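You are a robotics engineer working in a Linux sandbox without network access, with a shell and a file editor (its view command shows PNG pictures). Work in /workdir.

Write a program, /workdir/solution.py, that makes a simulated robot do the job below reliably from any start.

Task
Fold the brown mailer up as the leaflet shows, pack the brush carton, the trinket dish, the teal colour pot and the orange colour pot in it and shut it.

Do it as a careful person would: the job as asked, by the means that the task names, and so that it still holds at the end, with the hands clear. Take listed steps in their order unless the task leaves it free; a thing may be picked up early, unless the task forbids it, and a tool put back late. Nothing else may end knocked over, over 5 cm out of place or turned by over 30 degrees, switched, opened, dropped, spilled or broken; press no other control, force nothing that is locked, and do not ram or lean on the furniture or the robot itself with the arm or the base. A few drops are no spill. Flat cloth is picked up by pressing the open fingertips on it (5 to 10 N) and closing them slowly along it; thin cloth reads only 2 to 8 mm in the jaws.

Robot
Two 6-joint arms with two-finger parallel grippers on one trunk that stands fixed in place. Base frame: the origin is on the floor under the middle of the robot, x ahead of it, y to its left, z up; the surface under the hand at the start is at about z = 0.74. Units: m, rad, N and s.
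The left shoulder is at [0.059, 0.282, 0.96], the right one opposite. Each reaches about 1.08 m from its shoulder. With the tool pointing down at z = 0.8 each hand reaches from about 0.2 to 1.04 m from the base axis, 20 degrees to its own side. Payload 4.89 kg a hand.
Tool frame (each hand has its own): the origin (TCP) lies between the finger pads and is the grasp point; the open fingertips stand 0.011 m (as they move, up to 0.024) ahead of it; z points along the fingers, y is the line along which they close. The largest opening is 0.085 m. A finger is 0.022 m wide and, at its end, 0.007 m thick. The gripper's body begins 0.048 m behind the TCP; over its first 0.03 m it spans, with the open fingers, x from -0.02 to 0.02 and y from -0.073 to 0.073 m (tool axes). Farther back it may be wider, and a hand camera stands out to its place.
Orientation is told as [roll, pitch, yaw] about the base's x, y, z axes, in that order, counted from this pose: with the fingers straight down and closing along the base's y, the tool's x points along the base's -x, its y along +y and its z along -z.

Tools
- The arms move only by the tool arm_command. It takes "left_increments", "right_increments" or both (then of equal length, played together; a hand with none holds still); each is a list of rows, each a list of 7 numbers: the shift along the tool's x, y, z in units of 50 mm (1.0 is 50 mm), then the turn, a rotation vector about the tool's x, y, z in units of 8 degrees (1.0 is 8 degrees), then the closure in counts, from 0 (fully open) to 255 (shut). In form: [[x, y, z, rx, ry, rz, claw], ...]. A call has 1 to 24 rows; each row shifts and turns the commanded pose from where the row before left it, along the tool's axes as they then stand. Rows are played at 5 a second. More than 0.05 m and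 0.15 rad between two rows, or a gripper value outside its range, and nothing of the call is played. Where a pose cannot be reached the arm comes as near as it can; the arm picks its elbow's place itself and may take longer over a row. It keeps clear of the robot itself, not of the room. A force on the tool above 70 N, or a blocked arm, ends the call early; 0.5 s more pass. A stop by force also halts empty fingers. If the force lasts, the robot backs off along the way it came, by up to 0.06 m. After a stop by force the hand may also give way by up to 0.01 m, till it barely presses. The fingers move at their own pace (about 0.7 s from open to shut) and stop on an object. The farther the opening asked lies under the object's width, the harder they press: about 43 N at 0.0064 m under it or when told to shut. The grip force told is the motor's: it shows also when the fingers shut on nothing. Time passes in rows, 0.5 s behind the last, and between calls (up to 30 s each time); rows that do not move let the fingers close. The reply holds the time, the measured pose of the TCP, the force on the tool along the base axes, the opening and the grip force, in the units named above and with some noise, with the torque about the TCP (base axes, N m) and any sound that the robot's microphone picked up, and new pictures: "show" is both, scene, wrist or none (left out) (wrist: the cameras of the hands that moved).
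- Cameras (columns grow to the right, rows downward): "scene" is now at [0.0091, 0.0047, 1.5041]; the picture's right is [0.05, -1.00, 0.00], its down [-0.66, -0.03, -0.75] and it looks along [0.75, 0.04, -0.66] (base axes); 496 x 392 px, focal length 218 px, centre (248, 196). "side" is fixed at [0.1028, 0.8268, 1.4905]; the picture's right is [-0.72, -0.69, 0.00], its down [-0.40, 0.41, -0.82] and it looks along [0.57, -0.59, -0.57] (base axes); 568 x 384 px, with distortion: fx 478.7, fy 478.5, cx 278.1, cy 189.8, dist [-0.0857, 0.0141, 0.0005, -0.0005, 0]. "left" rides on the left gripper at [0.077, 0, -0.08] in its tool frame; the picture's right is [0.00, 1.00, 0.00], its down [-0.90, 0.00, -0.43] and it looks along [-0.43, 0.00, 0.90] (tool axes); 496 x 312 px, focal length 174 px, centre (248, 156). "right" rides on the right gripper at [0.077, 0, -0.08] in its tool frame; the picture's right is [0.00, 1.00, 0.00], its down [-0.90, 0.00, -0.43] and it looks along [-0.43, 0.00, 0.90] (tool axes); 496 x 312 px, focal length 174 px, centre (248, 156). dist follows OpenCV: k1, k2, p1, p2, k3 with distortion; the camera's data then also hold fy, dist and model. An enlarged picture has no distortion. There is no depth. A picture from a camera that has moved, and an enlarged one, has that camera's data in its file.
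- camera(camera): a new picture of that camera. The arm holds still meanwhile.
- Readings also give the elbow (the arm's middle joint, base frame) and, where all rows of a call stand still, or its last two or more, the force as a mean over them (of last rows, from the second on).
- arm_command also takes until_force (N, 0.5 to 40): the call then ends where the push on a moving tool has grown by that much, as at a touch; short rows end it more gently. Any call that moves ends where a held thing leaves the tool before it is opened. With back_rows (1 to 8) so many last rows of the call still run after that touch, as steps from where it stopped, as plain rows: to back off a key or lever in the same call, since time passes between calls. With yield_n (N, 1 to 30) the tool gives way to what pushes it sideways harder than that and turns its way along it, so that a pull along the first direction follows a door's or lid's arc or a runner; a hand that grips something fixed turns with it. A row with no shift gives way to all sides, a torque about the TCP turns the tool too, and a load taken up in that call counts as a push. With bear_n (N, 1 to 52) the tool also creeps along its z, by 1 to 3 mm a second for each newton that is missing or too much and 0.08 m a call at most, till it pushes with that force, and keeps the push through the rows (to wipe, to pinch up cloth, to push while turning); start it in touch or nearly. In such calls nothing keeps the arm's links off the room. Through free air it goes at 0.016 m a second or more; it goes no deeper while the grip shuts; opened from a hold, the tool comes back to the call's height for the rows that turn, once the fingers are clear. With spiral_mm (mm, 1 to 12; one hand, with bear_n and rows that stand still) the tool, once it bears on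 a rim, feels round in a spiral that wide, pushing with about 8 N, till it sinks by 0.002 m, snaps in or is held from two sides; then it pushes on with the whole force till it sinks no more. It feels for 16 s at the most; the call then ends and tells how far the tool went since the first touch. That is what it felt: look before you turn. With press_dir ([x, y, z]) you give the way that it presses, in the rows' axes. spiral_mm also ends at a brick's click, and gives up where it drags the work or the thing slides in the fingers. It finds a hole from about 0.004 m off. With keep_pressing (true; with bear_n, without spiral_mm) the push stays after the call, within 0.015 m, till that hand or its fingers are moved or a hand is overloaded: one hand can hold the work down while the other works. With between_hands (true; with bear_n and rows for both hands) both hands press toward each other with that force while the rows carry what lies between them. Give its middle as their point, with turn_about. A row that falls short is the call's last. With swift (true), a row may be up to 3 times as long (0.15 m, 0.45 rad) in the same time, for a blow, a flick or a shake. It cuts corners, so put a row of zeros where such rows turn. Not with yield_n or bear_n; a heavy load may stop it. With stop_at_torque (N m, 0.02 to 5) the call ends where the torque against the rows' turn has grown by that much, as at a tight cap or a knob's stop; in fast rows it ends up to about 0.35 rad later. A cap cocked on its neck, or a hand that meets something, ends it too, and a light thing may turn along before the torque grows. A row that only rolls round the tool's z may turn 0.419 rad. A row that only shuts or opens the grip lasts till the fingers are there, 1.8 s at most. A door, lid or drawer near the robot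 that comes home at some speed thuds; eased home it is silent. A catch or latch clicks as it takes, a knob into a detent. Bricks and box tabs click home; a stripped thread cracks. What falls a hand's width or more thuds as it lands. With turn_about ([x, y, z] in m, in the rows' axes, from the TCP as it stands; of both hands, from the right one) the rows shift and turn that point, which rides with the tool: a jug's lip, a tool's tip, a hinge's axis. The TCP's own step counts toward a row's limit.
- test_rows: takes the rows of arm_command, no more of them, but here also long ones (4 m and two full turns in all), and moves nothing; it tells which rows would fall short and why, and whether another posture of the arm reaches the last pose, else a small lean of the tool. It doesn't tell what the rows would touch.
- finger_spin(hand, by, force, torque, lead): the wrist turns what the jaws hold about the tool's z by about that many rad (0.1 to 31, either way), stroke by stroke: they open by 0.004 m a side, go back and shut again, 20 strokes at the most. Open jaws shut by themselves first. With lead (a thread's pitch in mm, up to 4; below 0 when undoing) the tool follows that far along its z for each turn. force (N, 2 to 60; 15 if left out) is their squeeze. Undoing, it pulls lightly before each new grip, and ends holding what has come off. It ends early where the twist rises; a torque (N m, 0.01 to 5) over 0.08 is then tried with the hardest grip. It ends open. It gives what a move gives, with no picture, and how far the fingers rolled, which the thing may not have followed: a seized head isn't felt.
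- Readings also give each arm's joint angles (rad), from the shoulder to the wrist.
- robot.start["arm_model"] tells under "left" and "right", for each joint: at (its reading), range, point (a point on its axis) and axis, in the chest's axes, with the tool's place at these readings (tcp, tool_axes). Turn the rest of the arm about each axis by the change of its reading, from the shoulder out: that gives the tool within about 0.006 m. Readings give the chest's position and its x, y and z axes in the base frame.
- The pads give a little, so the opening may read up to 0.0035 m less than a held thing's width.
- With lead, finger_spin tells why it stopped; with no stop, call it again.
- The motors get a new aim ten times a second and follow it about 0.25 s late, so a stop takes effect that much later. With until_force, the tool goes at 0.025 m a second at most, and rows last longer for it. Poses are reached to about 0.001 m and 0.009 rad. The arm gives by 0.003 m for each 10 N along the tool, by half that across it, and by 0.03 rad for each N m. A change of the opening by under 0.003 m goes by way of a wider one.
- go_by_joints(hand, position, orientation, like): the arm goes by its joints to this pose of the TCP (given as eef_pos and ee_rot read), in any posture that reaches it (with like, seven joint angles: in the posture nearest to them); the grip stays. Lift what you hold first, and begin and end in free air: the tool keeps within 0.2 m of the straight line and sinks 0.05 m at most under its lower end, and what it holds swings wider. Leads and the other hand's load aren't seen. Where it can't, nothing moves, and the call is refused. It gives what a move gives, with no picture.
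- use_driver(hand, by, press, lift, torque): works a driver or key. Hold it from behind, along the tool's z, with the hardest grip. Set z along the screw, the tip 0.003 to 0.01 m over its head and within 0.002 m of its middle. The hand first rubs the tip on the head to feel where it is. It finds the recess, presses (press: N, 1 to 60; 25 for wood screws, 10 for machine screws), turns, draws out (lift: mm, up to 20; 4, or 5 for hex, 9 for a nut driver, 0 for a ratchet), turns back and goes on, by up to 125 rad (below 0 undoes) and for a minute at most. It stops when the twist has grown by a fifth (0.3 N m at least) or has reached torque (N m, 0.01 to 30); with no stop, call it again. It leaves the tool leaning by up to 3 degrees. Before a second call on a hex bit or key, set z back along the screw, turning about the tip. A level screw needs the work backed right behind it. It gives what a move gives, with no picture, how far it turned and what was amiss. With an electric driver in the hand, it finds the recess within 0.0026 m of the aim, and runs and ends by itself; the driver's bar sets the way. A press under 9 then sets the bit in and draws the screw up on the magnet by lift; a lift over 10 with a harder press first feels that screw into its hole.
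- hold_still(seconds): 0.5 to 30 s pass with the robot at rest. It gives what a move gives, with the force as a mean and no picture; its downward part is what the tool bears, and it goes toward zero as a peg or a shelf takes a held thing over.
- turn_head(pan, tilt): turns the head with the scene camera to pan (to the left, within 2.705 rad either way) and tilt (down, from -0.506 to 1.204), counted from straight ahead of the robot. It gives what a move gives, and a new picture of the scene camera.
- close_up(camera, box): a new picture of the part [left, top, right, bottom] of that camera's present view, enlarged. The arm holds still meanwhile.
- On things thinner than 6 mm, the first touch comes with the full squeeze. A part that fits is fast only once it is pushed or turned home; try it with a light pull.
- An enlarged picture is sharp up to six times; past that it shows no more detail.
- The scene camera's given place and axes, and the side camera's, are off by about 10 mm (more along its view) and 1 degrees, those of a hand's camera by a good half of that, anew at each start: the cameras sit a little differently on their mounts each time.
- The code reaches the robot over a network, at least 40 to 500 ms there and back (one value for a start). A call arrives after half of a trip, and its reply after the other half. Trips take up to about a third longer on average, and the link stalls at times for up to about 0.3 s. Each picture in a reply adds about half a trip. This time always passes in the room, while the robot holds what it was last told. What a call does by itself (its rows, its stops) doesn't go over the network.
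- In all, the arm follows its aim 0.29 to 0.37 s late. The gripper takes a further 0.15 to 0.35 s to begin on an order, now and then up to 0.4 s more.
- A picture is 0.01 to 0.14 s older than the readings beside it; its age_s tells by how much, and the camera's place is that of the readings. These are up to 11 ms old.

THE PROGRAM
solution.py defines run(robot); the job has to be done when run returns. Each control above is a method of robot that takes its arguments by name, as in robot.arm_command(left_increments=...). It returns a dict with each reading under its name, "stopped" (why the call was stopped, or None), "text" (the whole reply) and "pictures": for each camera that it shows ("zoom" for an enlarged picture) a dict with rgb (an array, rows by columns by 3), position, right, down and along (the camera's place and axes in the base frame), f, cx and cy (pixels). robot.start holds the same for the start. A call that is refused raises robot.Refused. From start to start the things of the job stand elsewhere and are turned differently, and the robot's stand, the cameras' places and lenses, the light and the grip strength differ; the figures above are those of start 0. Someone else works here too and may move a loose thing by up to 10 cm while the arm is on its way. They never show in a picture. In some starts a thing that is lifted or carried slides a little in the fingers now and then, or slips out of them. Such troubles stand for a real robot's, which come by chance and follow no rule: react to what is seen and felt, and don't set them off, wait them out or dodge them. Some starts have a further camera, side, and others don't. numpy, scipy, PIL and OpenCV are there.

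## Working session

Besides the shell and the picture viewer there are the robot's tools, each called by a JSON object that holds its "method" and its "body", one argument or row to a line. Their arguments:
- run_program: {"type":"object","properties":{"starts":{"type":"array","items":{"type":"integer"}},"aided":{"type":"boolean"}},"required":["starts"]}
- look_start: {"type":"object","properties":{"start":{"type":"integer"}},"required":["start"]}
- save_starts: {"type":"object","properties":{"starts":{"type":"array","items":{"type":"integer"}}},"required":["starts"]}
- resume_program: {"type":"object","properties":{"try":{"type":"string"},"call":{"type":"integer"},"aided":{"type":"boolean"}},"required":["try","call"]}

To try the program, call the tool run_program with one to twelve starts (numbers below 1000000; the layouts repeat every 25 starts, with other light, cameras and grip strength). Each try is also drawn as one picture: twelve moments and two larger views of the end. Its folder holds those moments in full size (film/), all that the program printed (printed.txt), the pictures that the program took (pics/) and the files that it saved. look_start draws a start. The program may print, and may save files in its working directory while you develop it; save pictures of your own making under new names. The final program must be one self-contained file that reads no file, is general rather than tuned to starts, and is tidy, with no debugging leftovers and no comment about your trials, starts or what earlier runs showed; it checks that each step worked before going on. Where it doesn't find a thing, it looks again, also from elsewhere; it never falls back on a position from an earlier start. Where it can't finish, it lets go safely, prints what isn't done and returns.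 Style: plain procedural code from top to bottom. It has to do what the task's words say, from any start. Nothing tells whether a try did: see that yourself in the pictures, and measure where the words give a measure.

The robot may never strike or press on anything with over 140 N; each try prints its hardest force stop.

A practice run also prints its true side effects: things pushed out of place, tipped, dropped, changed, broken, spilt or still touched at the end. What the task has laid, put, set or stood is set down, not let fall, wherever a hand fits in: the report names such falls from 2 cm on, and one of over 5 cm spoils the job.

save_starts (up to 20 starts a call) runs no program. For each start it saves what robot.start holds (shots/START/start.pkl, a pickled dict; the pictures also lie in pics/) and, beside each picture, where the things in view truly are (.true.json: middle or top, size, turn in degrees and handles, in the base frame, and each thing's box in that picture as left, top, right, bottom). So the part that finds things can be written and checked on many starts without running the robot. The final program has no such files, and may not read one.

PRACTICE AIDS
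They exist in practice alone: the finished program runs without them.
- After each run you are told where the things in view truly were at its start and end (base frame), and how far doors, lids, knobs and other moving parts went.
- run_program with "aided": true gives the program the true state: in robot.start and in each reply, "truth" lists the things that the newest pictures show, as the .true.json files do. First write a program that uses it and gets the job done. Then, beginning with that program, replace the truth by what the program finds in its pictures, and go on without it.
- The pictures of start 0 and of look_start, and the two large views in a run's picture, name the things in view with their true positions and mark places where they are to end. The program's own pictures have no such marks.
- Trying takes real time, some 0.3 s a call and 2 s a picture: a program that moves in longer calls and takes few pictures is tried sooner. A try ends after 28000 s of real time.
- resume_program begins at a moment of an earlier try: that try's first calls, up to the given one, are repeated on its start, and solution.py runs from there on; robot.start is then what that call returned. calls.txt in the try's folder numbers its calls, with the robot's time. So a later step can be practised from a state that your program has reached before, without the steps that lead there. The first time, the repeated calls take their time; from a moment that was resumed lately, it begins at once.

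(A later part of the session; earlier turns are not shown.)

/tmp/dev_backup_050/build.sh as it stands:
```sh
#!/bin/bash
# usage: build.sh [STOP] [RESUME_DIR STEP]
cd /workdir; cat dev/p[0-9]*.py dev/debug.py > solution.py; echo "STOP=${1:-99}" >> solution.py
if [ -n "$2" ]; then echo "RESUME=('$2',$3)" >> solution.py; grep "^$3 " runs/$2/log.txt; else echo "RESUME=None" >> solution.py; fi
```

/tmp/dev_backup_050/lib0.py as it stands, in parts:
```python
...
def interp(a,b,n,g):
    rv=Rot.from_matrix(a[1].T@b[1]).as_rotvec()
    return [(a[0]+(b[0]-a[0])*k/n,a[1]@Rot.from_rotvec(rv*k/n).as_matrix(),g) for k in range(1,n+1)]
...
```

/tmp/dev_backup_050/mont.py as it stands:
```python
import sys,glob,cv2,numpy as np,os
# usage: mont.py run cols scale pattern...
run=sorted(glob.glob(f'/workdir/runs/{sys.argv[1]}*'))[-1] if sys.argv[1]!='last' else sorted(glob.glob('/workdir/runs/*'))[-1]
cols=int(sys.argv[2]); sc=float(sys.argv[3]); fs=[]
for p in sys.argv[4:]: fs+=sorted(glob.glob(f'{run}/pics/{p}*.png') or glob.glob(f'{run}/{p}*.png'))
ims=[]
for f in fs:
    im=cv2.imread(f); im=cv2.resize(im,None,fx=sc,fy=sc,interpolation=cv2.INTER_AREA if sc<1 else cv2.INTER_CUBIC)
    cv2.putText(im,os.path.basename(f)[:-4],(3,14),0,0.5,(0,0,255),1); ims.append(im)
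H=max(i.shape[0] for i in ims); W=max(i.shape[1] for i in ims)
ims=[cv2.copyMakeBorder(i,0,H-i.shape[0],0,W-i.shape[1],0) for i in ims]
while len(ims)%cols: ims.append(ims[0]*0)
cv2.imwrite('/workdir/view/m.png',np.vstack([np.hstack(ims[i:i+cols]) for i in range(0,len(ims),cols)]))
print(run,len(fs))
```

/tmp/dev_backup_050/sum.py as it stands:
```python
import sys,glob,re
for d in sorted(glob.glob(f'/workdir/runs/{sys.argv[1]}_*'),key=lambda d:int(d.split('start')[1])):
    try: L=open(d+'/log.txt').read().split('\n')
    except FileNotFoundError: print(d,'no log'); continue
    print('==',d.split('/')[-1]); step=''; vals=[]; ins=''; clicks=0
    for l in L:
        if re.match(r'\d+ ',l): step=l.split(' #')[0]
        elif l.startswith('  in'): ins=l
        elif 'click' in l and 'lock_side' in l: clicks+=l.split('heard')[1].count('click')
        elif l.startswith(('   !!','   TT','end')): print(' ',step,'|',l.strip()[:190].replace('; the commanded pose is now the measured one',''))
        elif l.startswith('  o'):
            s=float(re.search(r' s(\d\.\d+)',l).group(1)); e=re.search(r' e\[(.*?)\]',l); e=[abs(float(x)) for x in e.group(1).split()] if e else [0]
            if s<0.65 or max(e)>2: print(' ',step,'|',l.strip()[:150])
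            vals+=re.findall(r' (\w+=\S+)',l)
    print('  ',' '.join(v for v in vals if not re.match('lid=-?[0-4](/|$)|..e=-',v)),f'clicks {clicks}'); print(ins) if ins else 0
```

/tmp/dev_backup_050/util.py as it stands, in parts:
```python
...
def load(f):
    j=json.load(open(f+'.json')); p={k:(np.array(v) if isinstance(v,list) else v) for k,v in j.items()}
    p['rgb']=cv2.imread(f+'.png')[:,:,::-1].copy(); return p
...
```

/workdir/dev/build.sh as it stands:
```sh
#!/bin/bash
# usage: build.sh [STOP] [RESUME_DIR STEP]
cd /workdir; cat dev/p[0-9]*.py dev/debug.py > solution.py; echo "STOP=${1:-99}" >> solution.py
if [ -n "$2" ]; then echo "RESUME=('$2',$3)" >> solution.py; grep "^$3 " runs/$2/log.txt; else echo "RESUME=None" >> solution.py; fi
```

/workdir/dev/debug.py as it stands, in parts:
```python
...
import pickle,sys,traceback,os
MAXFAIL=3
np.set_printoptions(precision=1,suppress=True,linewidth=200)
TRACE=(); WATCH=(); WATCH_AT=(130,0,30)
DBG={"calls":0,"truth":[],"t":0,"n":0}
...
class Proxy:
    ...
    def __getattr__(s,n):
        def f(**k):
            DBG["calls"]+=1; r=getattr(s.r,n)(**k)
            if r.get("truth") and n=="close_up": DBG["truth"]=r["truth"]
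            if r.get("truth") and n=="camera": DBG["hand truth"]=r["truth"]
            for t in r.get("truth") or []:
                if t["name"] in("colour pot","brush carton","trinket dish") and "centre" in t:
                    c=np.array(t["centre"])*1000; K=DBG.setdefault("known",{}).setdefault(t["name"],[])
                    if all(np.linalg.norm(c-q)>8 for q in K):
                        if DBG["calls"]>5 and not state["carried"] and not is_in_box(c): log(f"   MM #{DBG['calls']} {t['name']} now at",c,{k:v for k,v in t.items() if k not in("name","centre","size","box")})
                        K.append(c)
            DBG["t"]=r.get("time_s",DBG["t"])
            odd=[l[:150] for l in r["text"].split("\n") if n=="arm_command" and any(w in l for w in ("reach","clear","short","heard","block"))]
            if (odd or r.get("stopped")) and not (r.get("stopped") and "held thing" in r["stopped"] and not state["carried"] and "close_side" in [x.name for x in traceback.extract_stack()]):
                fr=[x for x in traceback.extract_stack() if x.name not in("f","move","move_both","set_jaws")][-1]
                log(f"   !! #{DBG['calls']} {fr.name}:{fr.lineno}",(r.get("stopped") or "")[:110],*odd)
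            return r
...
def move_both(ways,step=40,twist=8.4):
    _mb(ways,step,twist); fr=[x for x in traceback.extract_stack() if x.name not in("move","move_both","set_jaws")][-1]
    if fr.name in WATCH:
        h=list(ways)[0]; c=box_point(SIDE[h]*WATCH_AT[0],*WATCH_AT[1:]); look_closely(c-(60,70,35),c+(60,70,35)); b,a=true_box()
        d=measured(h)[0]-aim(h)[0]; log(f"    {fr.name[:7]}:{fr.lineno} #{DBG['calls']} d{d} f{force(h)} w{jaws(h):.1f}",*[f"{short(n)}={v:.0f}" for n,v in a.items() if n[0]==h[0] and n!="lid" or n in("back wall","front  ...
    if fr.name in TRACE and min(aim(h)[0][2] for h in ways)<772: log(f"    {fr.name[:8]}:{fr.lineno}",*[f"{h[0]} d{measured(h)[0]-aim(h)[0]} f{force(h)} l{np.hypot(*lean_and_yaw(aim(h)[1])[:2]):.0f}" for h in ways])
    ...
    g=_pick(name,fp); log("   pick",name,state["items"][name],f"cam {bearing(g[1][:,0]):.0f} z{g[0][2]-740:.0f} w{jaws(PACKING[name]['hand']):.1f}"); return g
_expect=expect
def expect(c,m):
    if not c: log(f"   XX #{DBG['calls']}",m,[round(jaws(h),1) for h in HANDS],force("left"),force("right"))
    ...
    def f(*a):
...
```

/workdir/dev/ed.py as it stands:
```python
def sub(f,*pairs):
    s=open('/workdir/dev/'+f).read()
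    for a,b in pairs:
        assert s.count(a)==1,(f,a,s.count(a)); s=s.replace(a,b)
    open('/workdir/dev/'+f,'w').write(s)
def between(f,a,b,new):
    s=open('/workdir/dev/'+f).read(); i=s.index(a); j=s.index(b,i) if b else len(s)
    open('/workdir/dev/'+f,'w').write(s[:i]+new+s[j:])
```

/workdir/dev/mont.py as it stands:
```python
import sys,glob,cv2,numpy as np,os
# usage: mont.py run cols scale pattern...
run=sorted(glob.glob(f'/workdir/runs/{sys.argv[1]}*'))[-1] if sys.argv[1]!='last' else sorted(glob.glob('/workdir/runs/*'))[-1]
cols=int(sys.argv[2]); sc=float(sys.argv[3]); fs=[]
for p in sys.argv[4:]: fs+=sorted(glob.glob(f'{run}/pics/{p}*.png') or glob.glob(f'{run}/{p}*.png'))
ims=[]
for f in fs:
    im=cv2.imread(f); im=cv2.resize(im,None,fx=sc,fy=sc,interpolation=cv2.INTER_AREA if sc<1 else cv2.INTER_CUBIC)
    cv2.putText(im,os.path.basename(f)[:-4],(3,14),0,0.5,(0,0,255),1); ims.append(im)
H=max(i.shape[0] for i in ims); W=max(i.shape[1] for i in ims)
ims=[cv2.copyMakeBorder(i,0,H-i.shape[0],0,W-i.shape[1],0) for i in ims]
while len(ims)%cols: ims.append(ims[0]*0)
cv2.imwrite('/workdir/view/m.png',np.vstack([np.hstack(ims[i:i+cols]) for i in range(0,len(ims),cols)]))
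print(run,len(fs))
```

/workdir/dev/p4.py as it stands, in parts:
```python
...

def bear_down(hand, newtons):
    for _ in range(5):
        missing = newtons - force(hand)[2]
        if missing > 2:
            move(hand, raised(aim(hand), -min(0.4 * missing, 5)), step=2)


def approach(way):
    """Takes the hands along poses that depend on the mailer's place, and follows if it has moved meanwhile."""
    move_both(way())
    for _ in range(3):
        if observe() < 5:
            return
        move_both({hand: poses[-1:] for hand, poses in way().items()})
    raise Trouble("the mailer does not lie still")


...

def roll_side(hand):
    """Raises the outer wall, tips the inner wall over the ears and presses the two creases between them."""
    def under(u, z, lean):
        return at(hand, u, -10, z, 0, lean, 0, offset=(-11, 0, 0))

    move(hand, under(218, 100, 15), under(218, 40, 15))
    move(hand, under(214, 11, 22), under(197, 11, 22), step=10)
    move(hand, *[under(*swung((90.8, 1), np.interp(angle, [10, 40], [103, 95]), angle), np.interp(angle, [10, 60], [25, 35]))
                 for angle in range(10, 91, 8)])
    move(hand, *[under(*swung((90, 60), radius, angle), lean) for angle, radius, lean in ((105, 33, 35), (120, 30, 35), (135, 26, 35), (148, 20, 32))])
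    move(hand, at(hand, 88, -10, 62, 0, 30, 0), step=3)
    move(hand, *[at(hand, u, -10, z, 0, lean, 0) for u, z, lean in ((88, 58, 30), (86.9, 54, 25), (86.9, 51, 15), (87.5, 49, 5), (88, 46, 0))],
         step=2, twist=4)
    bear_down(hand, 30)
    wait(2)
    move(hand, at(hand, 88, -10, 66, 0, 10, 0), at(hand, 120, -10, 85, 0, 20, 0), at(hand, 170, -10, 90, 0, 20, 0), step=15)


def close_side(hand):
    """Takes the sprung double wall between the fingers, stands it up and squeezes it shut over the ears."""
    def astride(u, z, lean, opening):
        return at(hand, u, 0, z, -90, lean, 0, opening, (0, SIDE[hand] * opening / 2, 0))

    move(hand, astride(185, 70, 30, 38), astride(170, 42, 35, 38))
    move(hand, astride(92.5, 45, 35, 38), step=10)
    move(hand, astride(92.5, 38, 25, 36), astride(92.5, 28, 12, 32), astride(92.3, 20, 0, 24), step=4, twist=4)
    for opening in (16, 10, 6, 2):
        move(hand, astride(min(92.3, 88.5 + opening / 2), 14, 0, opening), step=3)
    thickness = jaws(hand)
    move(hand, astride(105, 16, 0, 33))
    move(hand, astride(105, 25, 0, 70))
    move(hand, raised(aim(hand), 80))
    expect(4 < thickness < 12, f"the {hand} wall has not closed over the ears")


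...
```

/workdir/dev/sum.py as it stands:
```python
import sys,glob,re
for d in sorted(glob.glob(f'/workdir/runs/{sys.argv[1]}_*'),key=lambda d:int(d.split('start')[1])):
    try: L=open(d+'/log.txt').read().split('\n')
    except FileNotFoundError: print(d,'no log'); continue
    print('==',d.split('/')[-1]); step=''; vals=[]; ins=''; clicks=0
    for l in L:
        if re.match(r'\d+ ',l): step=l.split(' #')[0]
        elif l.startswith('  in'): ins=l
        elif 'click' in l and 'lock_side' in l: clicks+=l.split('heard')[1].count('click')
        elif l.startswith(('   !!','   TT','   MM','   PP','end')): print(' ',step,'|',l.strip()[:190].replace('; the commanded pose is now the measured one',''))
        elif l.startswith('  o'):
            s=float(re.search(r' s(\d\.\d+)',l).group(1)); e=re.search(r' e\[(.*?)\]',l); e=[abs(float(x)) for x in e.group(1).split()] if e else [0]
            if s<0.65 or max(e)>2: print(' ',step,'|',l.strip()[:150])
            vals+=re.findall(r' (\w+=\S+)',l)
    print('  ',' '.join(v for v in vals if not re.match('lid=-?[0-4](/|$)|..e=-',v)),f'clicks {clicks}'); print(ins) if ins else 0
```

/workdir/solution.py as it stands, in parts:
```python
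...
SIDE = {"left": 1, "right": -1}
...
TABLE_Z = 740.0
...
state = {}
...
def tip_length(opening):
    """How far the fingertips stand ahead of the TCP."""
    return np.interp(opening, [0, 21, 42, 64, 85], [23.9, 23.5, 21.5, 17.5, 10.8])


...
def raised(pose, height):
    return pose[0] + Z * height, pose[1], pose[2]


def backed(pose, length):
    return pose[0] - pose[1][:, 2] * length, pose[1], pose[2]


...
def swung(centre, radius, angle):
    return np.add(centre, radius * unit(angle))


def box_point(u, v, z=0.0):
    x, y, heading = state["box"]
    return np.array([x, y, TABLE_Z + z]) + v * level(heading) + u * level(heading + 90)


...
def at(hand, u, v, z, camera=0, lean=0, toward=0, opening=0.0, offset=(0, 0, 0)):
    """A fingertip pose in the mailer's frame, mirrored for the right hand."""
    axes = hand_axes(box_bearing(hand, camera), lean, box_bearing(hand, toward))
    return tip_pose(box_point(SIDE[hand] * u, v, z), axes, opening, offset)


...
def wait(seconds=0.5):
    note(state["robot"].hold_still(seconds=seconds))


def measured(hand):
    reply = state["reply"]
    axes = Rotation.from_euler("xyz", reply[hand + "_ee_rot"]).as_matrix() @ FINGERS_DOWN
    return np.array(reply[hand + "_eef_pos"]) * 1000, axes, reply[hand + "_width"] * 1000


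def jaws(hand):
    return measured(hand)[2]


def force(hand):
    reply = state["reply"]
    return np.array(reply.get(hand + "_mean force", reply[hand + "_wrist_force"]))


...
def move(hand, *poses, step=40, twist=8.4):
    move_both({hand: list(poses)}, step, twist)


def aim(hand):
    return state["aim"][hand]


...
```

```bash
cd /workdir; python3 dev/sum.py 052 | cut -c1-230; grep -A22 "^8 fold_side" runs/052_start8/log.txt | head -30 | cut -c1-200
```

```text
== 052_start2
  2 make_room | PP park orange pot [1016.6 -180.9    0. ]
  2 make_room | PP park teal pot [ 648.9 -205.6    0. ]
  16 shut_lid | !! #531 lower_lid:1354 stopped in row 1 (right hand): the held thing left the tool
  18 step_aside | end 854.6
   fw=81 bw=-0 bw=26/26 bw=95 fw=90 bw=84 fw=83 rbe=93 rfe=90/91 bw=84 fw=80 lbe=87 lfe=90/94 low=1/0 liw=14 low=89/90 bw=86 row=-1/0 riw=16 row=90/90 bw=86 lw=94/94 rw=95/94 lid=78 lid=90 clicks 4
  in True | bc[21.9 38.2 11. ] td[ 18.2 -11.7  12. ] cp[-48.3  23.1  12. ] cp[-48.9 -19.8  12. ]
== 052_start3
  2 make_room | PP park brush carton [962.9 169.5  19.7]
  2 make_room | MM #54 brush carton now at [909. 177. 749.] {'yaw': 17.0, 'tilt': 0, 'foot_top_z': [0.74, 0.758]}
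  8 fold_side('left',) | TT the left wall has not locked
  16 shut_lid | !! #592 lower_lid:1354 stopped in row 1 (right hand): the held thing left the tool
  18 step_aside | end 854.2
   fw=83 bw=0 bw=26/25 bw=94 fw=92 bw=85 fw=84 rbe=94 rfe=90/90 bw=83 fw=82 lbe=89 lfe=90/90 low=1/0 liw=10 low=51/52 bw=86 low=51/52 low=89/90 bw=86 row=0/0 riw=18 row=90/90 bw=86 lw=96/94 rw=97/96 lid=80 lid=90 clicks 4
  in True | bc[19.5 32.8 11. ] td[ 17.1 -13.3  12. ] cp[-49.4  22.8  12. ] cp[-49.8 -20.2  12. ]
== 052_start4
  2 make_room | PP park trinket dish [841.4 173.7   0. ]
  3 bring_home | MM #70 colour pot now at [ 919. -233.  750.] {'yaw': -137.0, 'tilt': 0, 'foot_top_z': [0.74, 0.761]}
  8 fold_side('left',) | TT the left wall has not closed over the ears
  8 fold_side('left',) | o29 #283 get_set s0.64 [659.1 -38.4   0.1] e[ 0.1 -0.1  0.1] low=114/51 (lwt 58) (liw 54)
  8 fold_side('left',) | o30 #287 approach s0.62 [659.1 -38.5   0.2] e[ 0.1 -0.5  0.2] (fw 87) (liw 54) (lwt 58)
  9 fold_side('right',) | !! #352 close_side:1192  heard: click, click
  16 shut_lid | !! #538 lower_lid:1354 stopped in row 2 (right hand): the held thing left the tool
  16 shut_lid | !! #541 lower_lid:1354 stopped in row 1 (right hand): the held thing left the tool
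  18 step_aside | end 876.2
   fw=82 bw=-0 bw=26/25 bw=94 fw=90 bw=83 fw=82 rbe=92 rfe=90/89 bw=86 fw=78 lbe=90 lfe=90/94 low=1/0 liw=13 low=114/51 low=90/90 bw=86 row=0/0 riw=17 row=90/90 bw=86 lw=97/96 rw=100/97 lid=79 lid=90 clicks 2
  in True | bc[20.1 34.8 11. ] td[ 18.2 -13.2  12. ] cp[-48.9  21.6  12. ] cp[-48.8 -20.4  12. ]
== 052_start6
  2 make_room | PP park brush carton [744.4 204.5 146.6]
  2 make_room | PP park trinket dish [986.4 153.9   0. ]
  8 fold_side('left',) | !! #320 close_side:1192  heard: click, click
  9 fold_side('right',) | TT the right wall has not locked
  9 fold_side('right',) | o42 #414 approach s0.64 [708.1 -40.1   0.5] e[ 0.2 -0.4  0.1] (fw 88)
  9 fold_side('right',) | TT the right wall has not locked
  9 fold_side('right',) | o46 #455 approach s0.61 [709.2 -40.6   0.5] e[ 0.2 -0.7  0.5] (fw 88)
  9 fold_side('right',) | TT the right wall has not locked
  9 fold_side('right',) | o50 #504 approach s0.07 [710.8 -41.    0.4] e[-0.2 -0.5 -0. ] (fw 88)
  9 fold_side('right',) | TT the right wall has not locked
  9 fold_side('right',) | end 998.4
   fw=83 bw=0 bw=26/26 bw=95 fw=90 bw=84 fw=84 rbe=96 rfe=90/93 bw=85 fw=81 lbe=94 lfe=90/93 low=0/0 liw=16 low=90/90 bw=86 row=0/0 riw=22 row=49/52 bw=87 row=49/52 row=49/52 bw=87 row=50/52 row=49/52 bw=87 row=49/52 row=49/52 bw=
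== 052_start8
  2 make_room | PP park teal pot [ 718.3 -225.4    0. ]
  8 fold_side('left',) | TT the left wall has not locked
  8 fold_side('left',) | TT the left wall has not locked
  8 fold_side('left',) | TT the left wall has not locked
  8 fold_side('left',) | TT the left wall has not locked
  8 fold_side('left',) | end 727.0
   fw=83 bw=0 bw=26/26 bw=95 fw=88 bw=83 fw=81 rbe=92 rfe=90/92 bw=84 fw=81 lbe=94/94 lfe=90/91 low=0/0 liw=17 low=43/46 bw=86 low=43/46 low=46/49 bw=87 low=46/49 low=49/52 bw=87 low=50/52 low=49/52 bw=87 clicks 0
== 052_start9
  2 make_room | PP park brush carton [700.8 191.1  79. ]
  2 make_room | PP park teal pot [ 861.7 -214.7    0. ]
  8 fold_side('left',) | !! #294 close_side:1192  heard: click, click
  16 shut_lid | !! #537 lower_lid:1354 stopped in row 2 (right hand): the held thing left the tool
  18 step_aside | end 934.9
   fw=82 bw=-0 bw=26/26 bw=93 fw=90 bw=81 fw=82 rbe=94 rfe=90/90 bw=84 fw=80 lbe=94 lfe=90/92 low=0/-0 liw=16 low=89/90 bw=86 row=0/0 riw=18 row=89/90 bw=87 lw=96/96 rw=102/98 lid=79 lid=89 clicks 2
  in True | bc[21.2 34.4 11. ] td[ 18.4 -14.6  12. ] cp[-48.   20.5  12. ] cp[-49.7 -20.5  12. ]
== 052_start10
  2 make_room | PP park teal pot [1033.4 -129.6    0. ]
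  2 make_room | MM #52 colour pot now at [1028. -114.  751.] {'yaw': 56.0, 'tilt': 0, 'foot_top_z': [0.74, 0.761]}
  2 make_room | MM #53 colour pot now at [1012.  -73.  750.] {'yaw': 58.0, 'tilt': 0, 'foot_top_z': [0.74, 0.761]}
  2 make_room | PP park orange pot [ 721.6 -253.1    0. ]
  8 fold_side('left',) | !! #281 close_side:1192  heard: click, click
  18 step_aside | end 892.5
   fw=83 bw=-0 bw=25/25 bw=95 fw=90 bw=86 fw=81 rbe=90 rfe=90/94 bw=86 fw=82 lbe=93 lfe=90/91 low=0/-0 liw=15 low=90/90 bw=86 row=0/0 riw=17 row=89/90 bw=86 lw=96/96 rw=97/94 lid=80 lid=90 clicks 0
  in True | bc[24.4 34.4 11. ] td[ 18.6 -13.8  12. ] cp[-47.3  20.5  12. ] cp[-49.2 -20.6  12. ]
== 052_start11
  2 make_room | PP park brush carton [975.9 277.7   8.4]
  2 make_room | PP park trinket dish [869.9 228.2   0. ]
  8 fold_side('left',) | TT the left wall has not locked
  8 fold_side('left',) | TT the left wall has not locked
  8 fold_side('left',) | TT the left wall has not locked
  8 fold_side('left',) | TT the left wall has not locked
  8 fold_side('left',) | end 751.9
   fw=83 bw=-0 bw=26/26 bw=94 fw=87 bw=84 fw=80 rbe=96 rfe=90/93 bw=86 fw=80 lbe=91 lfe=90/94 low=0/0 liw=18 low=46/49 bw=87 low=46/49 low=49/52 bw=86 low=50/52 low=50/52 bw=87 low=50/52 low=49/51 bw=87 clicks 0
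8 fold_side('left',) #229 t397
  o25 #236 make_room s0.94 [658.3  -0.   -0.2] e[ 1.3 -0.  -0.2]
  o26 #240 get_set s0.95 [657.8  -0.2  -0.1] e[ 0.4 -0.2  0.1] low=0/0
  o27 #244 approach s0.92 [657.9  -0.1  -0.1] e[ 0.9 -0.1 -0.1]
  o28 #254 crease_side s0.81 [658.8  -0.8   0.1] e[ 0.8 -0.   0.1] liw=17
  o29 #287 fold_side s0.83 [660.4   0.9  -0.2] e[ 0.4 -0.1 -0.2] low=43/46 bw=86 lid=-0 (lwt 27) (liw 74)
   XX #287 the left wall has not locked [0.0, 0.0] [-0.8 -0.5  0.4] [ 1.2 -0.2 -0.7]
   TT the left wall has not locked
8 fold_side('left',) #290 t517
  o30 #297 make_room s0.81 [660.4   1.   -0.1] e[ 0.4 -0.  -0.1]
  o31 #301 get_set s0.83 [660.5   1.1  -0.2] e[ 0.5  0.1 -0.2] low=43/46 (lwt 27) (liw 74)
  o32 #305 approach s0.75 [660.4   1.1  -0.2] e[ 0.4  0.1 -0.2] (fw 86) (liw 74) (lwt 27)
  o33 #331 fold_side s0.84 [662.1   2.9  -0.3] e[ 0.4 -0.1 -0. ] low=46/49 bw=87 lid=-1 (lwt 26) (liw 75)
   XX #331 the left wall has not locked [0.0, 0.0] [0.  0.  0.2] [-0.7 -0.3  0.6]
   TT the left wall has not locked
8 fold_side('left',) #334 t590
  o34 #341 make_room s0.84 [662.3   3.   -0.3] e[ 0.3 -0.  -0.3]
  o35 #345 get_set s0.82 [662.1   2.8  -0.3] e[ 0.5 -0.2 -0. ] low=46/49 (lwt 26) (liw 75)
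  o36 #349 approach s0.69 [662.3   2.9  -0.3] e[ 0.3 -0.1 -0.3] (fw 86) (lwt 26) (liw 75)
  o37 #374 fold_side s0.84 [663.3   2.3  -0.1] e[ 0.3 -0.4 -0.1] low=49/52 bw=87 lid=-1 (lwt 27) (liw 76)
   XX #374 the left wall has not locked [0.3, 0.0] [-0.1  0.4 -1. ] [ 0.1  0.5 -0.1]
   TT the left wall has not locked
8 fold_side('left',) #377 t662
  o38 #384 make_room s0.86 [663.6   2.3  -0.1] e[ 0.6 -0.7 -0.1]
  o39 #388 get_set s0.82 [663.2   2.6  -0.1] e[ 0.2 -0.  -0.1] low=50/52 (lwt 27) (liw 76)
  o40 #392 approach s0.69 [663.5   2.4  -0.1] e[ 0.5 -0.2  0.2] (fw 86) (liw 76) (lwt 27)
  o41 #418 fold_side s0.83 [664.8   2.7  -0.3] e[ 0.8 -0.3 -0.3] low=49/52 bw=87 lid=-1 (lwt 27) (liw 76)
   XX #418 the left wall has not locked [0.2, 0.0] [ 0.1 -0.6 -0.3] [-0.1 -0.4  0.4]
   TT the left wall has not locked
end 727.0
```

```bash
cd /workdir && cat dev/tr.py; sed -i "s/MAXFAIL=3/MAXFAIL=0/; s/WATCH=();/WATCH=('roll_side','close_side','lock_side','bear_down');/" dev/debug.py; dev/build.sh 9 052_start8 8; cat runs/049_start3/log.txt | cut -c1-170 | head -32
```

```text
import sys,re
for l in open(f'/workdir/runs/{sys.argv[1]}/log.txt'):
    l=l.rstrip()
    if l.startswith('    '):
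        a=dict(re.findall(r'(\w+)=(\S+)',l)); f=re.search(r'f\[(.*?)\]',l).group(1).split(); d=re.search(r'd\[(.*?)\]',l).group(1).split()
        g=lambda *k:next((a[x] for x in k if x in a),'-')
        print(l.split()[0][:3]+l.split()[0][-3:],'dz',d[2],'f',f[1],f[2],re.search(r' w\S+',l).group(0),'/'.join([g('low','row'),g('lwt','rwt'),g('liw','riw')]),g('bw'))
    else: print(l[:110])
8 fold_side('left',) #229 t397
8 fold_side('left',) #290 t517
8 fold_side('left',) #334 t590
8 fold_side('left',) #377 t662
7 fold_side('left',) #217 t0
  o20 #221 approach s0.92 [712.8 -39.4   2.9] e[ 0.2 -0.3 -0.1] (fw 86)
  o21 #231 crease_side s0.82 [714.  -40.2   3. ] e[ 0.9 -0.2 -0.1] liw=9 (fw 86)
    roll_si:1083 #233 d[-0.8 -0.1  1.9] f[-0.5 -0.6  0. ] w0.0 fw=86 bw=82 liw=20 lwt=0 lid=1 lfe=90
    roll_si:1084 #235 d[ 0.  -0.4  0.5] f[ 0.9 -1.5  0.5] w0.0 liw=20 fw=86 bw=82 lwt=0 low=0 lid=1
    roll_si:1085 #237 d[ 1.3 -0.   1. ] f[-0.2 -0.4  0.3] w0.0 liw=39 lwt=9 fw=86 bw=82 lw=1 low=70 lfe=90
    roll_si:1087 #239 d[0.8 0.9 2.2] f[1.2 0.4 1.4] w0.0 liw=41 lwt=11 low=90 fw=86 lfe=91 bw=82 lbe=91 lw=1
    roll_si:1088 #241 d[0.7 0.4 1.8] f[0.1 1.1 1.8] w0.0 lwt=11 liw=41 low=90 lfe=91 fw=86 bw=82 lbe=91 lw=1
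    roll_si:1089 #243 d[ 1.6 -0.3 10.5] f[-2.8  0.9 18.1] w0.0 lwt=81 liw=18 low=87 lfe=90 fw=86 lbe=91 bw=82 lw=1
    bear_do:924 #245 d[ 1.8 -1.7 14.8] f[-4.9 -0.6 27.1] w0.0 lwt=83 liw=14 low=89 lfe=90 fw=86 lbe=94 bw=83 lw=1
    bear_do:924 #247 d[ 1.8 -1.5 15.8] f[-5.3 -1.9 28.8] w0.0 lwt=85 liw=13 low=88 lfe=90 fw=86 lbe=93 bw=83 lw=1
    roll_si:1093 #250 d[-0.1  0.4  1.6] f[ 0.2  0.7 -0.2] w0.0 fw=86 bw=84 liw=20 lwt=49 lw=1 lid=1 low=49
    close_s:1101 #252 d[ 0.5 -0.   0.7] f[-0.3 -0.4 -0.2] w37.7 lwt=49 liw=20 fw=86 bw=84 low=49 lbe=89 lfe=90
    close_s:1102 #254 d[1.  0.8 1.4] f[ 0.5  1.4 -0.3] w37.7 lwt=51 liw=23 low=88 lbe=89 lfe=90 fw=86 bw=84 lw=1
    close_s:1103 #256 d[1.1 0.1 1.9] f[ 0.8  0.3 -0.2] w24.5 lwt=98 liw=53 low=89 lbe=90 lfe=90 fw=86 bw=86
    close_s:1105 #258 d[ 1.1 -0.5  6.5] f[-1.7  1.   9.5] w17.0 lwt=101 liw=61 low=90 lbe=90 lfe=90 fw=86 bw=86
    close_s:1105 #260 d[ 1.4 -2.1  6.2] f[-0.2 -4.1  9.8] w15.6 lwt=94 liw=71 low=89 lbe=89 lfe=89 fw=86 bw=86
    close_s:1105 #262 d[1.1 0.7 6.3] f[-1.6  3.2 10.9] w6.6 lwt=79 liw=101 low=90 lbe=90 lfe=90 fw=86 bw=86
    close_s:1105 #264 d[1.1 0.5 6.1] f[-1.   2.7  9.1] w6.6 lwt=80 liw=101 low=90 lbe=90 lfe=90 fw=86 bw=86
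    close_s:1107 #266 d[ 0.6 -0.3  1.9] f[-0.2  0.3  0.1] w33.9 liw=98 low=90 lwt=81 lbe=90 lfe=90 fw=86 bw=86
    close_s:1108 #268 d[ 1.2 -0.8  1.7] f[0.  0.2 0.2] w70.2 liw=97 lwt=82 low=90 lbe=90 lfe=90 fw=86 bw=86
    close_s:1109 #270 d[-0.  -0.3  0.6] f[ 0.4 -0.9 -0.6] w70.2 fw=86 bw=86 lwt=82 lw=1 liw=97 lid=1 low=90
    lock_si:1115 #272 d[ 1.1 -0.3  2.3] f[-0.5 -0.5  0.4] w0.1 fw=86 bw=86 lw=1 lwt=82 liw=97 low=90 lfe=90
    lock_si:1117 #274 d[ 0.5 -0.1  2.2] f[-0.3  0.7  0.3] w0.1 lwt=82 liw=97 low=90 fw=86 lfe=90 bw=86 lbe=90 lw=1
   !! #275 lock_side:1118  heard: click, click
    lock_si:1118 #276 d[ 1.  -0.2  4.9] f[-0.4  0.2  4. ] w0.1 lwt=89 liw=90 low=90 lfe=90 fw=86 lbe=90 bw=86 lw=1
    lock_si:1122 #278 d[ 1.5 -0.2  3.1] f[ 0.3 -0.6  0.2] w0.1 fw=86 bw=86 lw=1 lwt=89 lid=1 liw=90
  o22 #284 fold_side s0.85 [713.7 -40.3   2.8] e[ 0.4 -0.3 -0.1] low=89/90 bw=87 lid=-1
8 fold_side('right',) #284 t412
  o23 #288 approach s0.76 [713.3 -40.3   2.9] e[ 0.2 -0.4  0. ] (fw 86)
  o24 #298 crease_side s0.72 [714.2 -39.9   2.8] e[ 0.2  0.1 -0.2] riw=18 (fw 86)
    roll_si:1083 #300 d[ 2.1 -1.4 -0.8] f[-0.9 -0.3  0.4] w0.0 fw=86 bw=86 riw=19 rwt=0 lid=1
```

{"method": "resume_program", "body": {
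  "try": "052_start8",
  "call": 229,
  "aided": true
}}

```text
start 8: the program ran to its end; ended at 521 s after 84 calls; force stops 0; side effects: none; picture: runs/053_start8/film.png
truly, at the start (base frame, m): brown mailer middle [0.753, 0.037, 0.741], turned -68.0 degrees; brush carton middle [0.693, 0.293, 0.749], turned -168.0 degrees; brown mailer inside top [0.756, 0.039, 0.742], turned -68.0 degrees; trinket dish middle [0.867, 0.286, 0.75], turned 145.0 degrees; colour pot middle [0.718, -0.225, 0.75], turned 85.0 degrees; colour pot middle [0.91, -0.166, 0.75], turned -49.0 degrees; mould key middle [0.785, -0.423, 0.748], turned -90.0 degrees; pouring collar middle [0.69, -0.45, 0.746], turned -90.0 degrees; mould key middle [0.84, -0.418, 0.748], turned -90.0 degrees; plaster cup model middle [0.685, -0.545, 0.766], turned -90.0 degrees; mould key middle [0.895, -0.424, 0.748], turned -90.0 degrees; brown mailer right inner wall middle [0.82, -0.126, 0.741], turned to 0.0 degrees (shut 90.0, open 0.0); brown mailer right front ear middle [0.72, -0.098, 0.741], turned to -0.0 degrees (shut 90.0, open 0.0); mould key middle [0.95, -0.42, 0.748], turned -90.0 degrees; brown mailer right wall top middle [0.809, -0.099, 0.741], turned to 0.0 degrees (shut 90.0, open 0.0); brown mailer left inner wall middle [0.686, 0.2, 0.741], turned to 0.0 degrees (shut 90.0, open 0.0)
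truly, at the end (base frame, m): brown mailer middle [0.659, -0.001, 0.741], turned -90.0 degrees; brush carton middle [0.693, 0.293, 0.749], turned -168.0 degrees; brown mailer inside top [0.663, -0.001, 0.742], turned -90.0 degrees; trinket dish middle [0.867, 0.286, 0.75], turned 145.0 degrees; colour pot middle [0.735, -0.271, 0.75], turned 85.0 degrees; colour pot middle [0.91, -0.166, 0.75], turned -49.0 degrees; brown mailer left lid wing middle [0.722, 0.102, 0.852], turned to 0.7 degrees (shut 90.0, open 0.0); brown mailer right lid wing middle [0.722, -0.103, 0.852], turned to 0.1 degrees (shut 90.0, open 0.0); brown mailer right inner wall middle [0.659, -0.177, 0.741], turned to -0.0 degrees (shut 90.0, open 0.0); brown mailer left wall top middle [0.659, 0.088, 0.795], turned to 91.7 degrees (shut 90.0, open 0.0); brown mailer right wall top middle [0.659, -0.148, 0.741], turned to 0.1 degrees (shut 90.0, open 0.0); brown mailer left outer wall middle [0.659, 0.09, 0.768], turned to 89.5 degrees (shut 90.0, open 0.0); brown mailer left front ear middle [0.626, 0.088, 0.768], turned to 89.5 degrees (shut 90.0, open 0.0); brown mailer left inner wall middle [0.659, 0.086, 0.768], turned to 88.7 degrees (shut 90.0, open 0.0); brown mailer right front ear middle [0.625, -0.088, 0.768], turned to 92.2 degrees (shut 90.0, open 0.0); brown mailer right outer wall middle [0.659, -0.119, 0.741], turned to 0.1 degrees (shut 90.0, open 0.0)
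truly, parts that move: brown mailer right inner wall turns from 90 (shut) to 0 (open) degrees: 0 at the start, 0 to 0 on the way, -0 at the end; brown mailer right front ear turns from 90 (shut) to 0 (open) degrees: -0 at the start, -49.6 to 165 on the way, 92.2 at the end; brown mailer right wall top turns from 90 (shut) to 0 (open) degrees: 0 at the start, 0 to 0.2 on the way, 0.1 at the end; brown mailer left inner wall turns from 90 (shut) to 0 (open) degrees: 0 at the start, 0 to 92.7 on the way, 88.7 at the end; brown mailer left outer wall turns from 90 (shut) to 0 (open) degrees: -0 at the start, -0.2 to 91 on the way, 89.5 at the end; brown mailer back wall turns from 90 (shut) to 0 (open) degrees: -0 at the start, -0.2 to 155.7 on the way, 86 at the end; brown mailer front wall turns from 90 (shut) to 0 (open) degrees: 0 at the start, 0 to 158.1 on the way, 85.9 at the end; brown mailer left back ear turns from 90 (shut) to 0 (open) degrees: 0 at the start, -41.8 to 164.2 on the way, 90 at the end
```

```bash
cd /workdir && python3 dev/tr.py 053_start8; python3 dev/mont.py 052_start8 4 0.6 film/ >/dev/null; ls runs/053_start8/pics | tr '\n' ' ' | cut -c1-700; cat dev/geo2.py | head -40
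```

```text
8 fold_side('left',) #229 t0
   MM #230 brush carton now at [693. 293. 749.] {'yaw': -168.0, 'tilt': 0, 'foot_top_z': [0.74, 0.758]}
   MM #230 trinket dish now at [867. 286. 750.] {'yaw': 145.0, 'tilt': 0, 'foot_top_z': [0.74, 0.76]}
   MM #230 colour pot now at [ 735. -271.  750.] {'yaw': 85.0, 'tilt': 0, 'foot_top_z': [0.74, 0.761]}
   MM #230 colour pot now at [ 910. -166.  750.] {'yaw': -49.0, 'tilt': 0, 'foot_top_z': [0.74, 0.761]}
  o25 #236 make_room s0.96 [658.3  -0.1  -0.2] e[ 1.3 -0.1 -0.2]
  o26 #240 get_set s0.96 [657.5  -0.1  -0.2] e[ 0.2 -0.1  0.1] low=0/0
  o27 #244 approach s0.94 [658.    0.1  -0.1] e[ 1.   0.1 -0.1]
  o28 #254 crease_side s0.83 [658.9  -1.    0.2] e[0.9 0.1 0.2] liw=17
rol170 dz 1.5 f 0.2 -0.1  w0.0 -/0/21 83
rol171 dz 0.4 f 0.1 -0.2  w0.0 0/0/21 83
rol172 dz 0.4 f 1.6 0.7  w0.0 67/10/41 83
rol174 dz 1. f 0.5 3.6  w0.0 91/12/45 83
rol175 dz 0.1 f 0.6 2.2  w0.0 91/12/43 83
rol176 dz 9.9 f 0.8 20.8  w0.0 89/85/23 83
bea975 dz 13.4 f -0.1 27.1  w0.0 90/88/23 84
bea975 dz 14.2 f -1.1 29.9  w0.0 91/89/23 84
rol180 dz 0.7 f 0.4 0.3  w0.0 51/52/23 85
clo188 dz 1. f -0.5 0.4  w37.9 51/52/23 85
clo189 dz 0.9 f -0.6 -0.1  w37.9 89/52/23 85
clo190 dz 1.5 f 1.6 1.6  w24.4 90/99/52 86
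clo192 dz 6. f -0.4 9.9  w17.5 90/102/60 86
clo192 dz 6.3 f -4.6 10.3  w14.8 89/91/76 86
   !! #284 close_side:1192  heard: click, click
clo192 dz 5.2 f 1.4 9.5  w6.2 90/88/93 86
clo192 dz 5. f 3. 8.8  w6.2 90/88/93 86
clo194 dz 0.5 f 0.2 0.3  w33.5 90/88/92 86
clo195 dz 2. f 0.5 -0.2  w70.4 90/88/92 86
clo196 dz 1.4 f 0.8 0.2  w70.4 90/88/92 86
loc202 dz 1.7 f 1.5 0.3  w0.1 90/88/92 86
loc204 dz 0.9 f -0.4 0.  w0.1 90/88/92 86
loc205 dz 5. f -0.8 7.7  w0.1 90/88/92 86
bea975 dz 7.7 f 0.6 11.6  w0.1 90/88/92 86
bea975 dz 9. f 1.4 13.7  w0.1 90/88/92 86
bea975 dz 13.1 f 0.6 23.5  w0.1 90/92/89 86
loc209 dz 0.5 f -0.8 -0.2  w0.1 -/92/89 86
  o29 #313 fold_side s0.94 [659.5  -0.7  -0. ] e[ 0.5 -0.  -0. ] low=89/90 bw=86 lid=-0
9 fold_side('right',) #313 t519
end 518.9
269_right.json 269_right.png 271_zoom.json 271_zoom.png 272_zoom.json 272_zoom.png 273_zoom.json 273_zoom.png 274_zoom.json 274_zoom.png 275_left.json 275_left.png 276_right.json 276_right.png 279_zoom.json 279_zoom.png 280_left.json 280_left.png 281_right.json 281_right.png 283_zoom.json 283_zoom.png 284_left.json 284_left.png 285_right.json 285_right.png 294_zoom.json 294_zoom.png 295_left.json 295_left.png 296_right.json 296_right.png 298_zoom.json 298_zoom.png 300_zoom.json 300_zoom.png 302_zoom.json 302_zoom.png 304_zoom.json 304_zoom.png 306_zoom.json 306_zoom.png 309_zoom.json 309_zoom.png 311_zoom.json 311_zoom.png 313_zoom.json 313_zoom.png 316_zoom.json 316_zoom.png 318_zoom.json 3
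exec(open('/workdir/dev/dry.py').read().split("if __name__")[0])
_g=open('/workdir/dev/geo.py').read()
def tiplen(g): return float(np.interp(g,[0,64,128,192,255],[10.8,17.5,21.5,23.5,23.9]))
exec(_g[_g.index('def boxpts'):_g.index('def arcpts')]); exec(_g[_g.index('def pdist'):_g.index('def hand(')])
def parts(pose): return {k:pose[0]+X_@pose[1].T for k,X_ in cloud(round(255*(1-pose[2]/85))).items()}
def clear(pose,folds,lim=8,skip=()):
    H=parts(pose); out=[]
    for n,(o,ax) in panel_frames(state['box'],folds).items():
        R=np.stack([ax[0],ax[1],np.cross(ax[0],ax[1])],1)
        for k,P in H.items():
            d=pdist((P-o)@R+[0,0,1],cv2.convexHull(np.float32(PANELS[n][3]))[:,0]).min()
            if d<lim and (n,k) not in skip: out.append(f"{n}/{k}:{d:.0f}")
    out+=[f"table/{k}:{P[:,2].min()-740:.0f}" for k,P in H.items() if P[:,2].min()-740<(15 if k!="pad" else 0)]
    return " ".join(out)
```

```bash
cd /workdir/dev && python3 - <<'E'
from ed import *
between('p4.py','def bear_down','def approach','''def bear_down(hand, newtons):
    """Pushes along the fingers until they bear with a force."""
    for _ in range(6):
        missing = newtons + force(hand) @ aim(hand)[1][:, 2]
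        if missing > 2:
            move(hand, backed(aim(hand), -min(0.4 * missing, 5)), step=2)


''')
between('p4.py','def roll_side','def close_side','''def under_side(hand, u, z, lean):
    """The inner edge of the shut fingertips at a point, the wrist leaning outward."""
    return at(hand, u, -10, z, 0, lean, 0, offset=(-11, 0, 0))


def roll_side(hand):
    """Gets under the side flap, raises the outer wall by it and tips the inner wall over the ears."""
    move(hand, under_side(hand, 218, 100, 15), under_side(hand, 218, 40, 15))
    move(hand, under_side(hand, 214, 11, 22), under_side(hand, 197, 11, 22), step=10)
    move(hand, *[under_side(hand, *swung((90.8, 1), np.interp(angle, [10, 40], [103, 95]), angle), np.interp(angle, [10, 60], [25, 35]))
                 for angle in range(10, 91, 8)])
    move(hand, *[under_side(hand, *swung((90, 60), radius, angle), 35) for angle, radius in ((105, 33), (120, 30), (133, 26), (142, 20))])


def stand_side(hand):
    """Pushes a side wall that has sprung back upright again."""
    move(hand, under_side(hand, 185, 100, 35), under_side(hand, 165, 22, 35))
    move(hand, *[under_side(hand, *swung((91.8, 1), 46, angle), 35) for angle in range(30, 91, 10)], step=10)
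    move(hand, under_side(hand, 91.8, 60, 35), step=4)


def press_ridge(hand):
    """Folds the stiffer of the two creases along the top of the wall: first with a slanted push, then from straight above."""
    move(hand, at(hand, 88, -10, 62, 0, 35, 0), step=3)
    bear_down(hand, 28)
    move(hand, *[at(hand, u, -10, z, 0, lean, 0) for u, z, lean in ((83, 46, 22), (86, 45, 10), (88, 45, 0))], step=2, twist=4)
    bear_down(hand, 32)
    wait(2)
    move(hand, at(hand, 88, -10, 66, 0, 10, 0), at(hand, 120, -10, 85, 0, 20, 0), at(hand, 170, -10, 90, 0, 20, 0), step=15)


''')
sub('p4.py',('''        roll_side(hand)
''','''        roll_side(hand)
    else:
        stand_side(hand)
    press_ridge(hand)
'''))
s=open('debug.py').read().replace("WATCH=('roll_side',","WATCH=('press_ridge','stand_side',")
s=s.replace('''_expect=expect
''','''DU={}
def shifted(f):
    def g(hand):
        b=state["box"]; state["box"]=np.append(box_point(SIDE[hand]*DU.get(hand,0),0)[:2],b[2]); f(hand); state["box"]=b
    return g
press_ridge=shifted(press_ridge); roll_side=shifted(roll_side)
_expect=expect
''',1).replace('if DBG["calls"]>5 and','if len(K)>=1+(t["name"]=="colour pot") and')
open('debug.py','w').write(s)
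E
./build.sh 10 052_start8 8 >/dev/null; echo "DU={'left':-3,'right':3}" >> ../solution.py
```

```text
(no output)
```

{"method": "resume_program", "body": {
  "try": "052_start8",
  "call": 229,
  "aided": true
}}

```text
start 8: the program ran to its end; ended at 502 s after 67 calls; force stops 1, the hardest at 71 N; side effects: kit box is still touched; kit box left inner is still touched; picture: runs/054_start8/film.png
truly, at the start (base frame, m): brown mailer middle [0.753, 0.037, 0.741], turned -68.0 degrees; brush carton middle [0.693, 0.293, 0.749], turned -168.0 degrees; brown mailer inside top [0.756, 0.039, 0.742], turned -68.0 degrees; trinket dish middle [0.867, 0.286, 0.75], turned 145.0 degrees; colour pot middle [0.718, -0.225, 0.75], turned 85.0 degrees; colour pot middle [0.91, -0.166, 0.75], turned -49.0 degrees; mould key middle [0.785, -0.423, 0.748], turned -90.0 degrees; pouring collar middle [0.69, -0.45, 0.746], turned -90.0 degrees; mould key middle [0.84, -0.418, 0.748], turned -90.0 degrees; plaster cup model middle [0.685, -0.545, 0.766], turned -90.0 degrees; mould key middle [0.895, -0.424, 0.748], turned -90.0 degrees; brown mailer right inner wall middle [0.82, -0.126, 0.741], turned to 0.0 degrees (shut 90.0, open 0.0); brown mailer right front ear middle [0.72, -0.098, 0.741], turned to -0.0 degrees (shut 90.0, open 0.0); mould key middle [0.95, -0.42, 0.748], turned -90.0 degrees; brown mailer right wall top middle [0.809, -0.099, 0.741], turned to 0.0 degrees (shut 90.0, open 0.0); brown mailer left inner wall middle [0.686, 0.2, 0.741], turned to 0.0 degrees (shut 90.0, open 0.0)
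truly, at the end (base frame, m): brown mailer middle [0.661, 0.004, 0.741], turned -90.0 degrees; brush carton middle [0.693, 0.293, 0.749], turned -168.0 degrees; brown mailer inside top [0.665, 0.004, 0.742], turned -90.0 degrees; trinket dish middle [0.867, 0.286, 0.75], turned 145.0 degrees; colour pot middle [0.91, -0.166, 0.75], turned -49.0 degrees; brown mailer left wall top middle [0.661, 0.066, 0.789], turned to 42.9 degrees (shut 90.0, open 0.0); brown mailer left inner wall middle [0.661, 0.039, 0.779], turned to 39.8 degrees (shut 90.0, open 0.0); brown mailer left outer wall middle [0.661, 0.081, 0.765], turned to 119.4 degrees (shut 90.0, open 0.0); brown mailer right front ear middle [0.618, -0.083, 0.773], turned to 92.1 degrees (shut 90.0, open 0.0); brown mailer left front ear middle [0.604, 0.07, 0.767], turned to 162.1 degrees (shut 90.0, open 0.0); brown mailer front wall middle [0.596, 0.005, 0.766], turned to 70.0 degrees (shut 90.0, open 0.0); brown mailer right back ear middle [0.703, -0.084, 0.774], turned to 91.6 degrees (shut 90.0, open 0.0); brown mailer left back ear middle [0.719, 0.069, 0.768], turned to 160.7 degrees (shut 90.0, open 0.0); brown mailer back wall middle [0.727, 0.004, 0.766], turned to 68.0 degrees (shut 90.0, open 0.0); brown mailer right outer wall middle [0.66, -0.114, 0.741], turned to 0.5 degrees (shut 90.0, open 0.0); brown mailer left lid wing middle [0.759, 0.106, 0.844], turned to 0.7 degrees (shut 90.0, open 0.0)
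truly, parts that move: brown mailer right inner wall turns from 90 (shut) to 0 (open) degrees: 0 at the start, 0 to 0 on the way, 0 at the end; brown mailer right front ear turns from 90 (shut) to 0 (open) degrees: -0 at the start, -0 to 92.4 on the way, 92.1 at the end; brown mailer right wall top turns from 90 (shut) to 0 (open) degrees: 0 at the start, 0 to 0.2 on the way, 0.1 at the end; brown mailer left inner wall turns from 90 (shut) to 0 (open) degrees: 0 at the start, 0 to 62.3 on the way, 39.8 at the end; brown mailer left lid wing turns from 90 (shut) to 0 (open) degrees: 0.8 at the start, 0.7 to 0.8 on the way, 0.7 at the end; brown mailer right lid wing turns from 90 (shut) to 0 (open) degrees: 0.1 at the start, 0.1 to 0.1 on the way, 0.1 at the end; brown mailer left wall top turns from 90 (shut) to 0 (open) degrees: 1.2 at the start, 0.3 to 49.5 on the way, 42.9 at the end; brown mailer left front ear turns from 90 (shut) to 0 (open) degrees: 91.3 at the start, 91.3 to 164.4 on the way, 162.1 at the end
TROUBLE stopped in row 3 (left hand): the force on the tool passed its limit at 71 N (the readings are from after the stop); the commanded pose is now the measured one
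```

```bash
cd /workdir && python3 dev/tr.py 054_start8 | grep -v "  o.*\(make_room\|get_set\|approach\)"
```

```text
8 fold_side('left',) #229 t0
  o28 #254 crease_side s0.81 [659.1  -0.8   0.2] e[1.1 0.3 0.2] liw=17
pre189 dz 1.3 f 0. 5.4  w0.0 91/12/42 83
bea976 dz 4.7 f 1.3 12.4  w0.0 94/12/40 83
bea976 dz -0.2 f 0.3 2.1  w0.0 108/6/29 74
bea976 dz 0. f 0.3 4.1  w0.0 115/5/25 71
bea976 dz -0.9 f 1. 0.8  w0.0 119/3/24 68
bea976 dz -0.6 f 2. 1.7  w0.0 123/2/24 63
bea976 dz 0.4 f -0.2 3.7  w0.0 128/2/24 58
pre191 dz -0.6 f 1.7 0.7  w0.0 114/1/23 60
bea976 dz -1. f 1.4 0.8  w0.0 116/1/23 62
bea976 dz 0. f 1.8 2.  w0.0 119/1/23 62
bea976 dz -0.2 f 1.5 3.5  w0.0 123/1/23 61
bea976 dz 0.2 f 1.9 5.  w0.0 126/1/23 60
bea976 dz 1.9 f 3.5 8.4  w0.0 132/1/23 55
bea976 dz 2.1 f 2.1 8.9  w0.0 138/1/23 47
pre194 dz -2.2 f -0.1 0.3  w0.0 81/1/23 62
clo202 dz -2.8 f 0.3 0.7  w38.1 81/1/23 62
clo203 dz -1.2 f 1. -0.1  w38.1 111/4/28 63
clo204 dz 26.6 f -24.4 53.  w27.9 121/16/61 73
   !! #296 close_side:1206 stopped in row 3 (left hand): the force on the tool passed its limit at 71 N (the r
   XX #296 stopped in row 3 (left hand): the force on the tool passed its limit at 71 N (the readings are from
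   TT stopped in row 3 (left hand): the force on the tool passed its limit at 71 N (the readings are from afte
end 501.4
```

```bash
cd /workdir/dev && python3 - <<'E'
from ed import *
between('p4.py','def bear_down','def approach','''def bear_down(hand, newtons):
    for _ in range(5):
        missing = newtons - force(hand)[2]
        if missing > 2:
            move(hand, raised(aim(hand), -min(0.4 * missing, 5)), step=2)


def tip_height(hand):
    position, axes, opening = measured(hand)
    return position[2] + axes[2, 2] * tip_length(opening) - TABLE_Z


''')
between('p4.py','def press_ridge','def close_side','''def press_ridge(hand):
    """Folds the stiffer of the two creases along the top of the wall by rolling the fingertips over it under load."""
    def on_ridge(u, z, lean):
        return at(hand, u, -10, z, 0, lean, 0)

    move(hand, on_ridge(88, 62, 30), step=3)
    move(hand, on_ridge(88, 58, 28), on_ridge(87, 54, 23), on_ridge(86, 48, 20), step=2, twist=4)
    move(hand, on_ridge(86.5, 45, 10), on_ridge(88, 44, 0), step=2, twist=4)
    bear_down(hand, 30)
    if tip_height(hand) > 58:
        bear_down(hand, 52)
    wait(2)
    move(hand, on_ridge(88, 66, 10), on_ridge(120, 85, 20), on_ridge(170, 90, 20), step=15)


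''')
sub('p4.py',("angle), 35) for angle, radius in ((105, 33), (120, 30), (133, 26), (142, 20))])","angle), lean)\n                 for angle, radius, lean in ((105, 33, 35), (120, 30, 35), (135, 26, 35), (148, 20, 32))])"))
sub('debug.py',('w{jaws(h):.1f}",','w{jaws(h):.1f}/h{tip_height(h):.1f}",'))
E
./build.sh 10 052_start8 8 >/dev/null; echo "DU={'left':-3,'right':3}" >> ../solution.py
```

```text
(no output)
```

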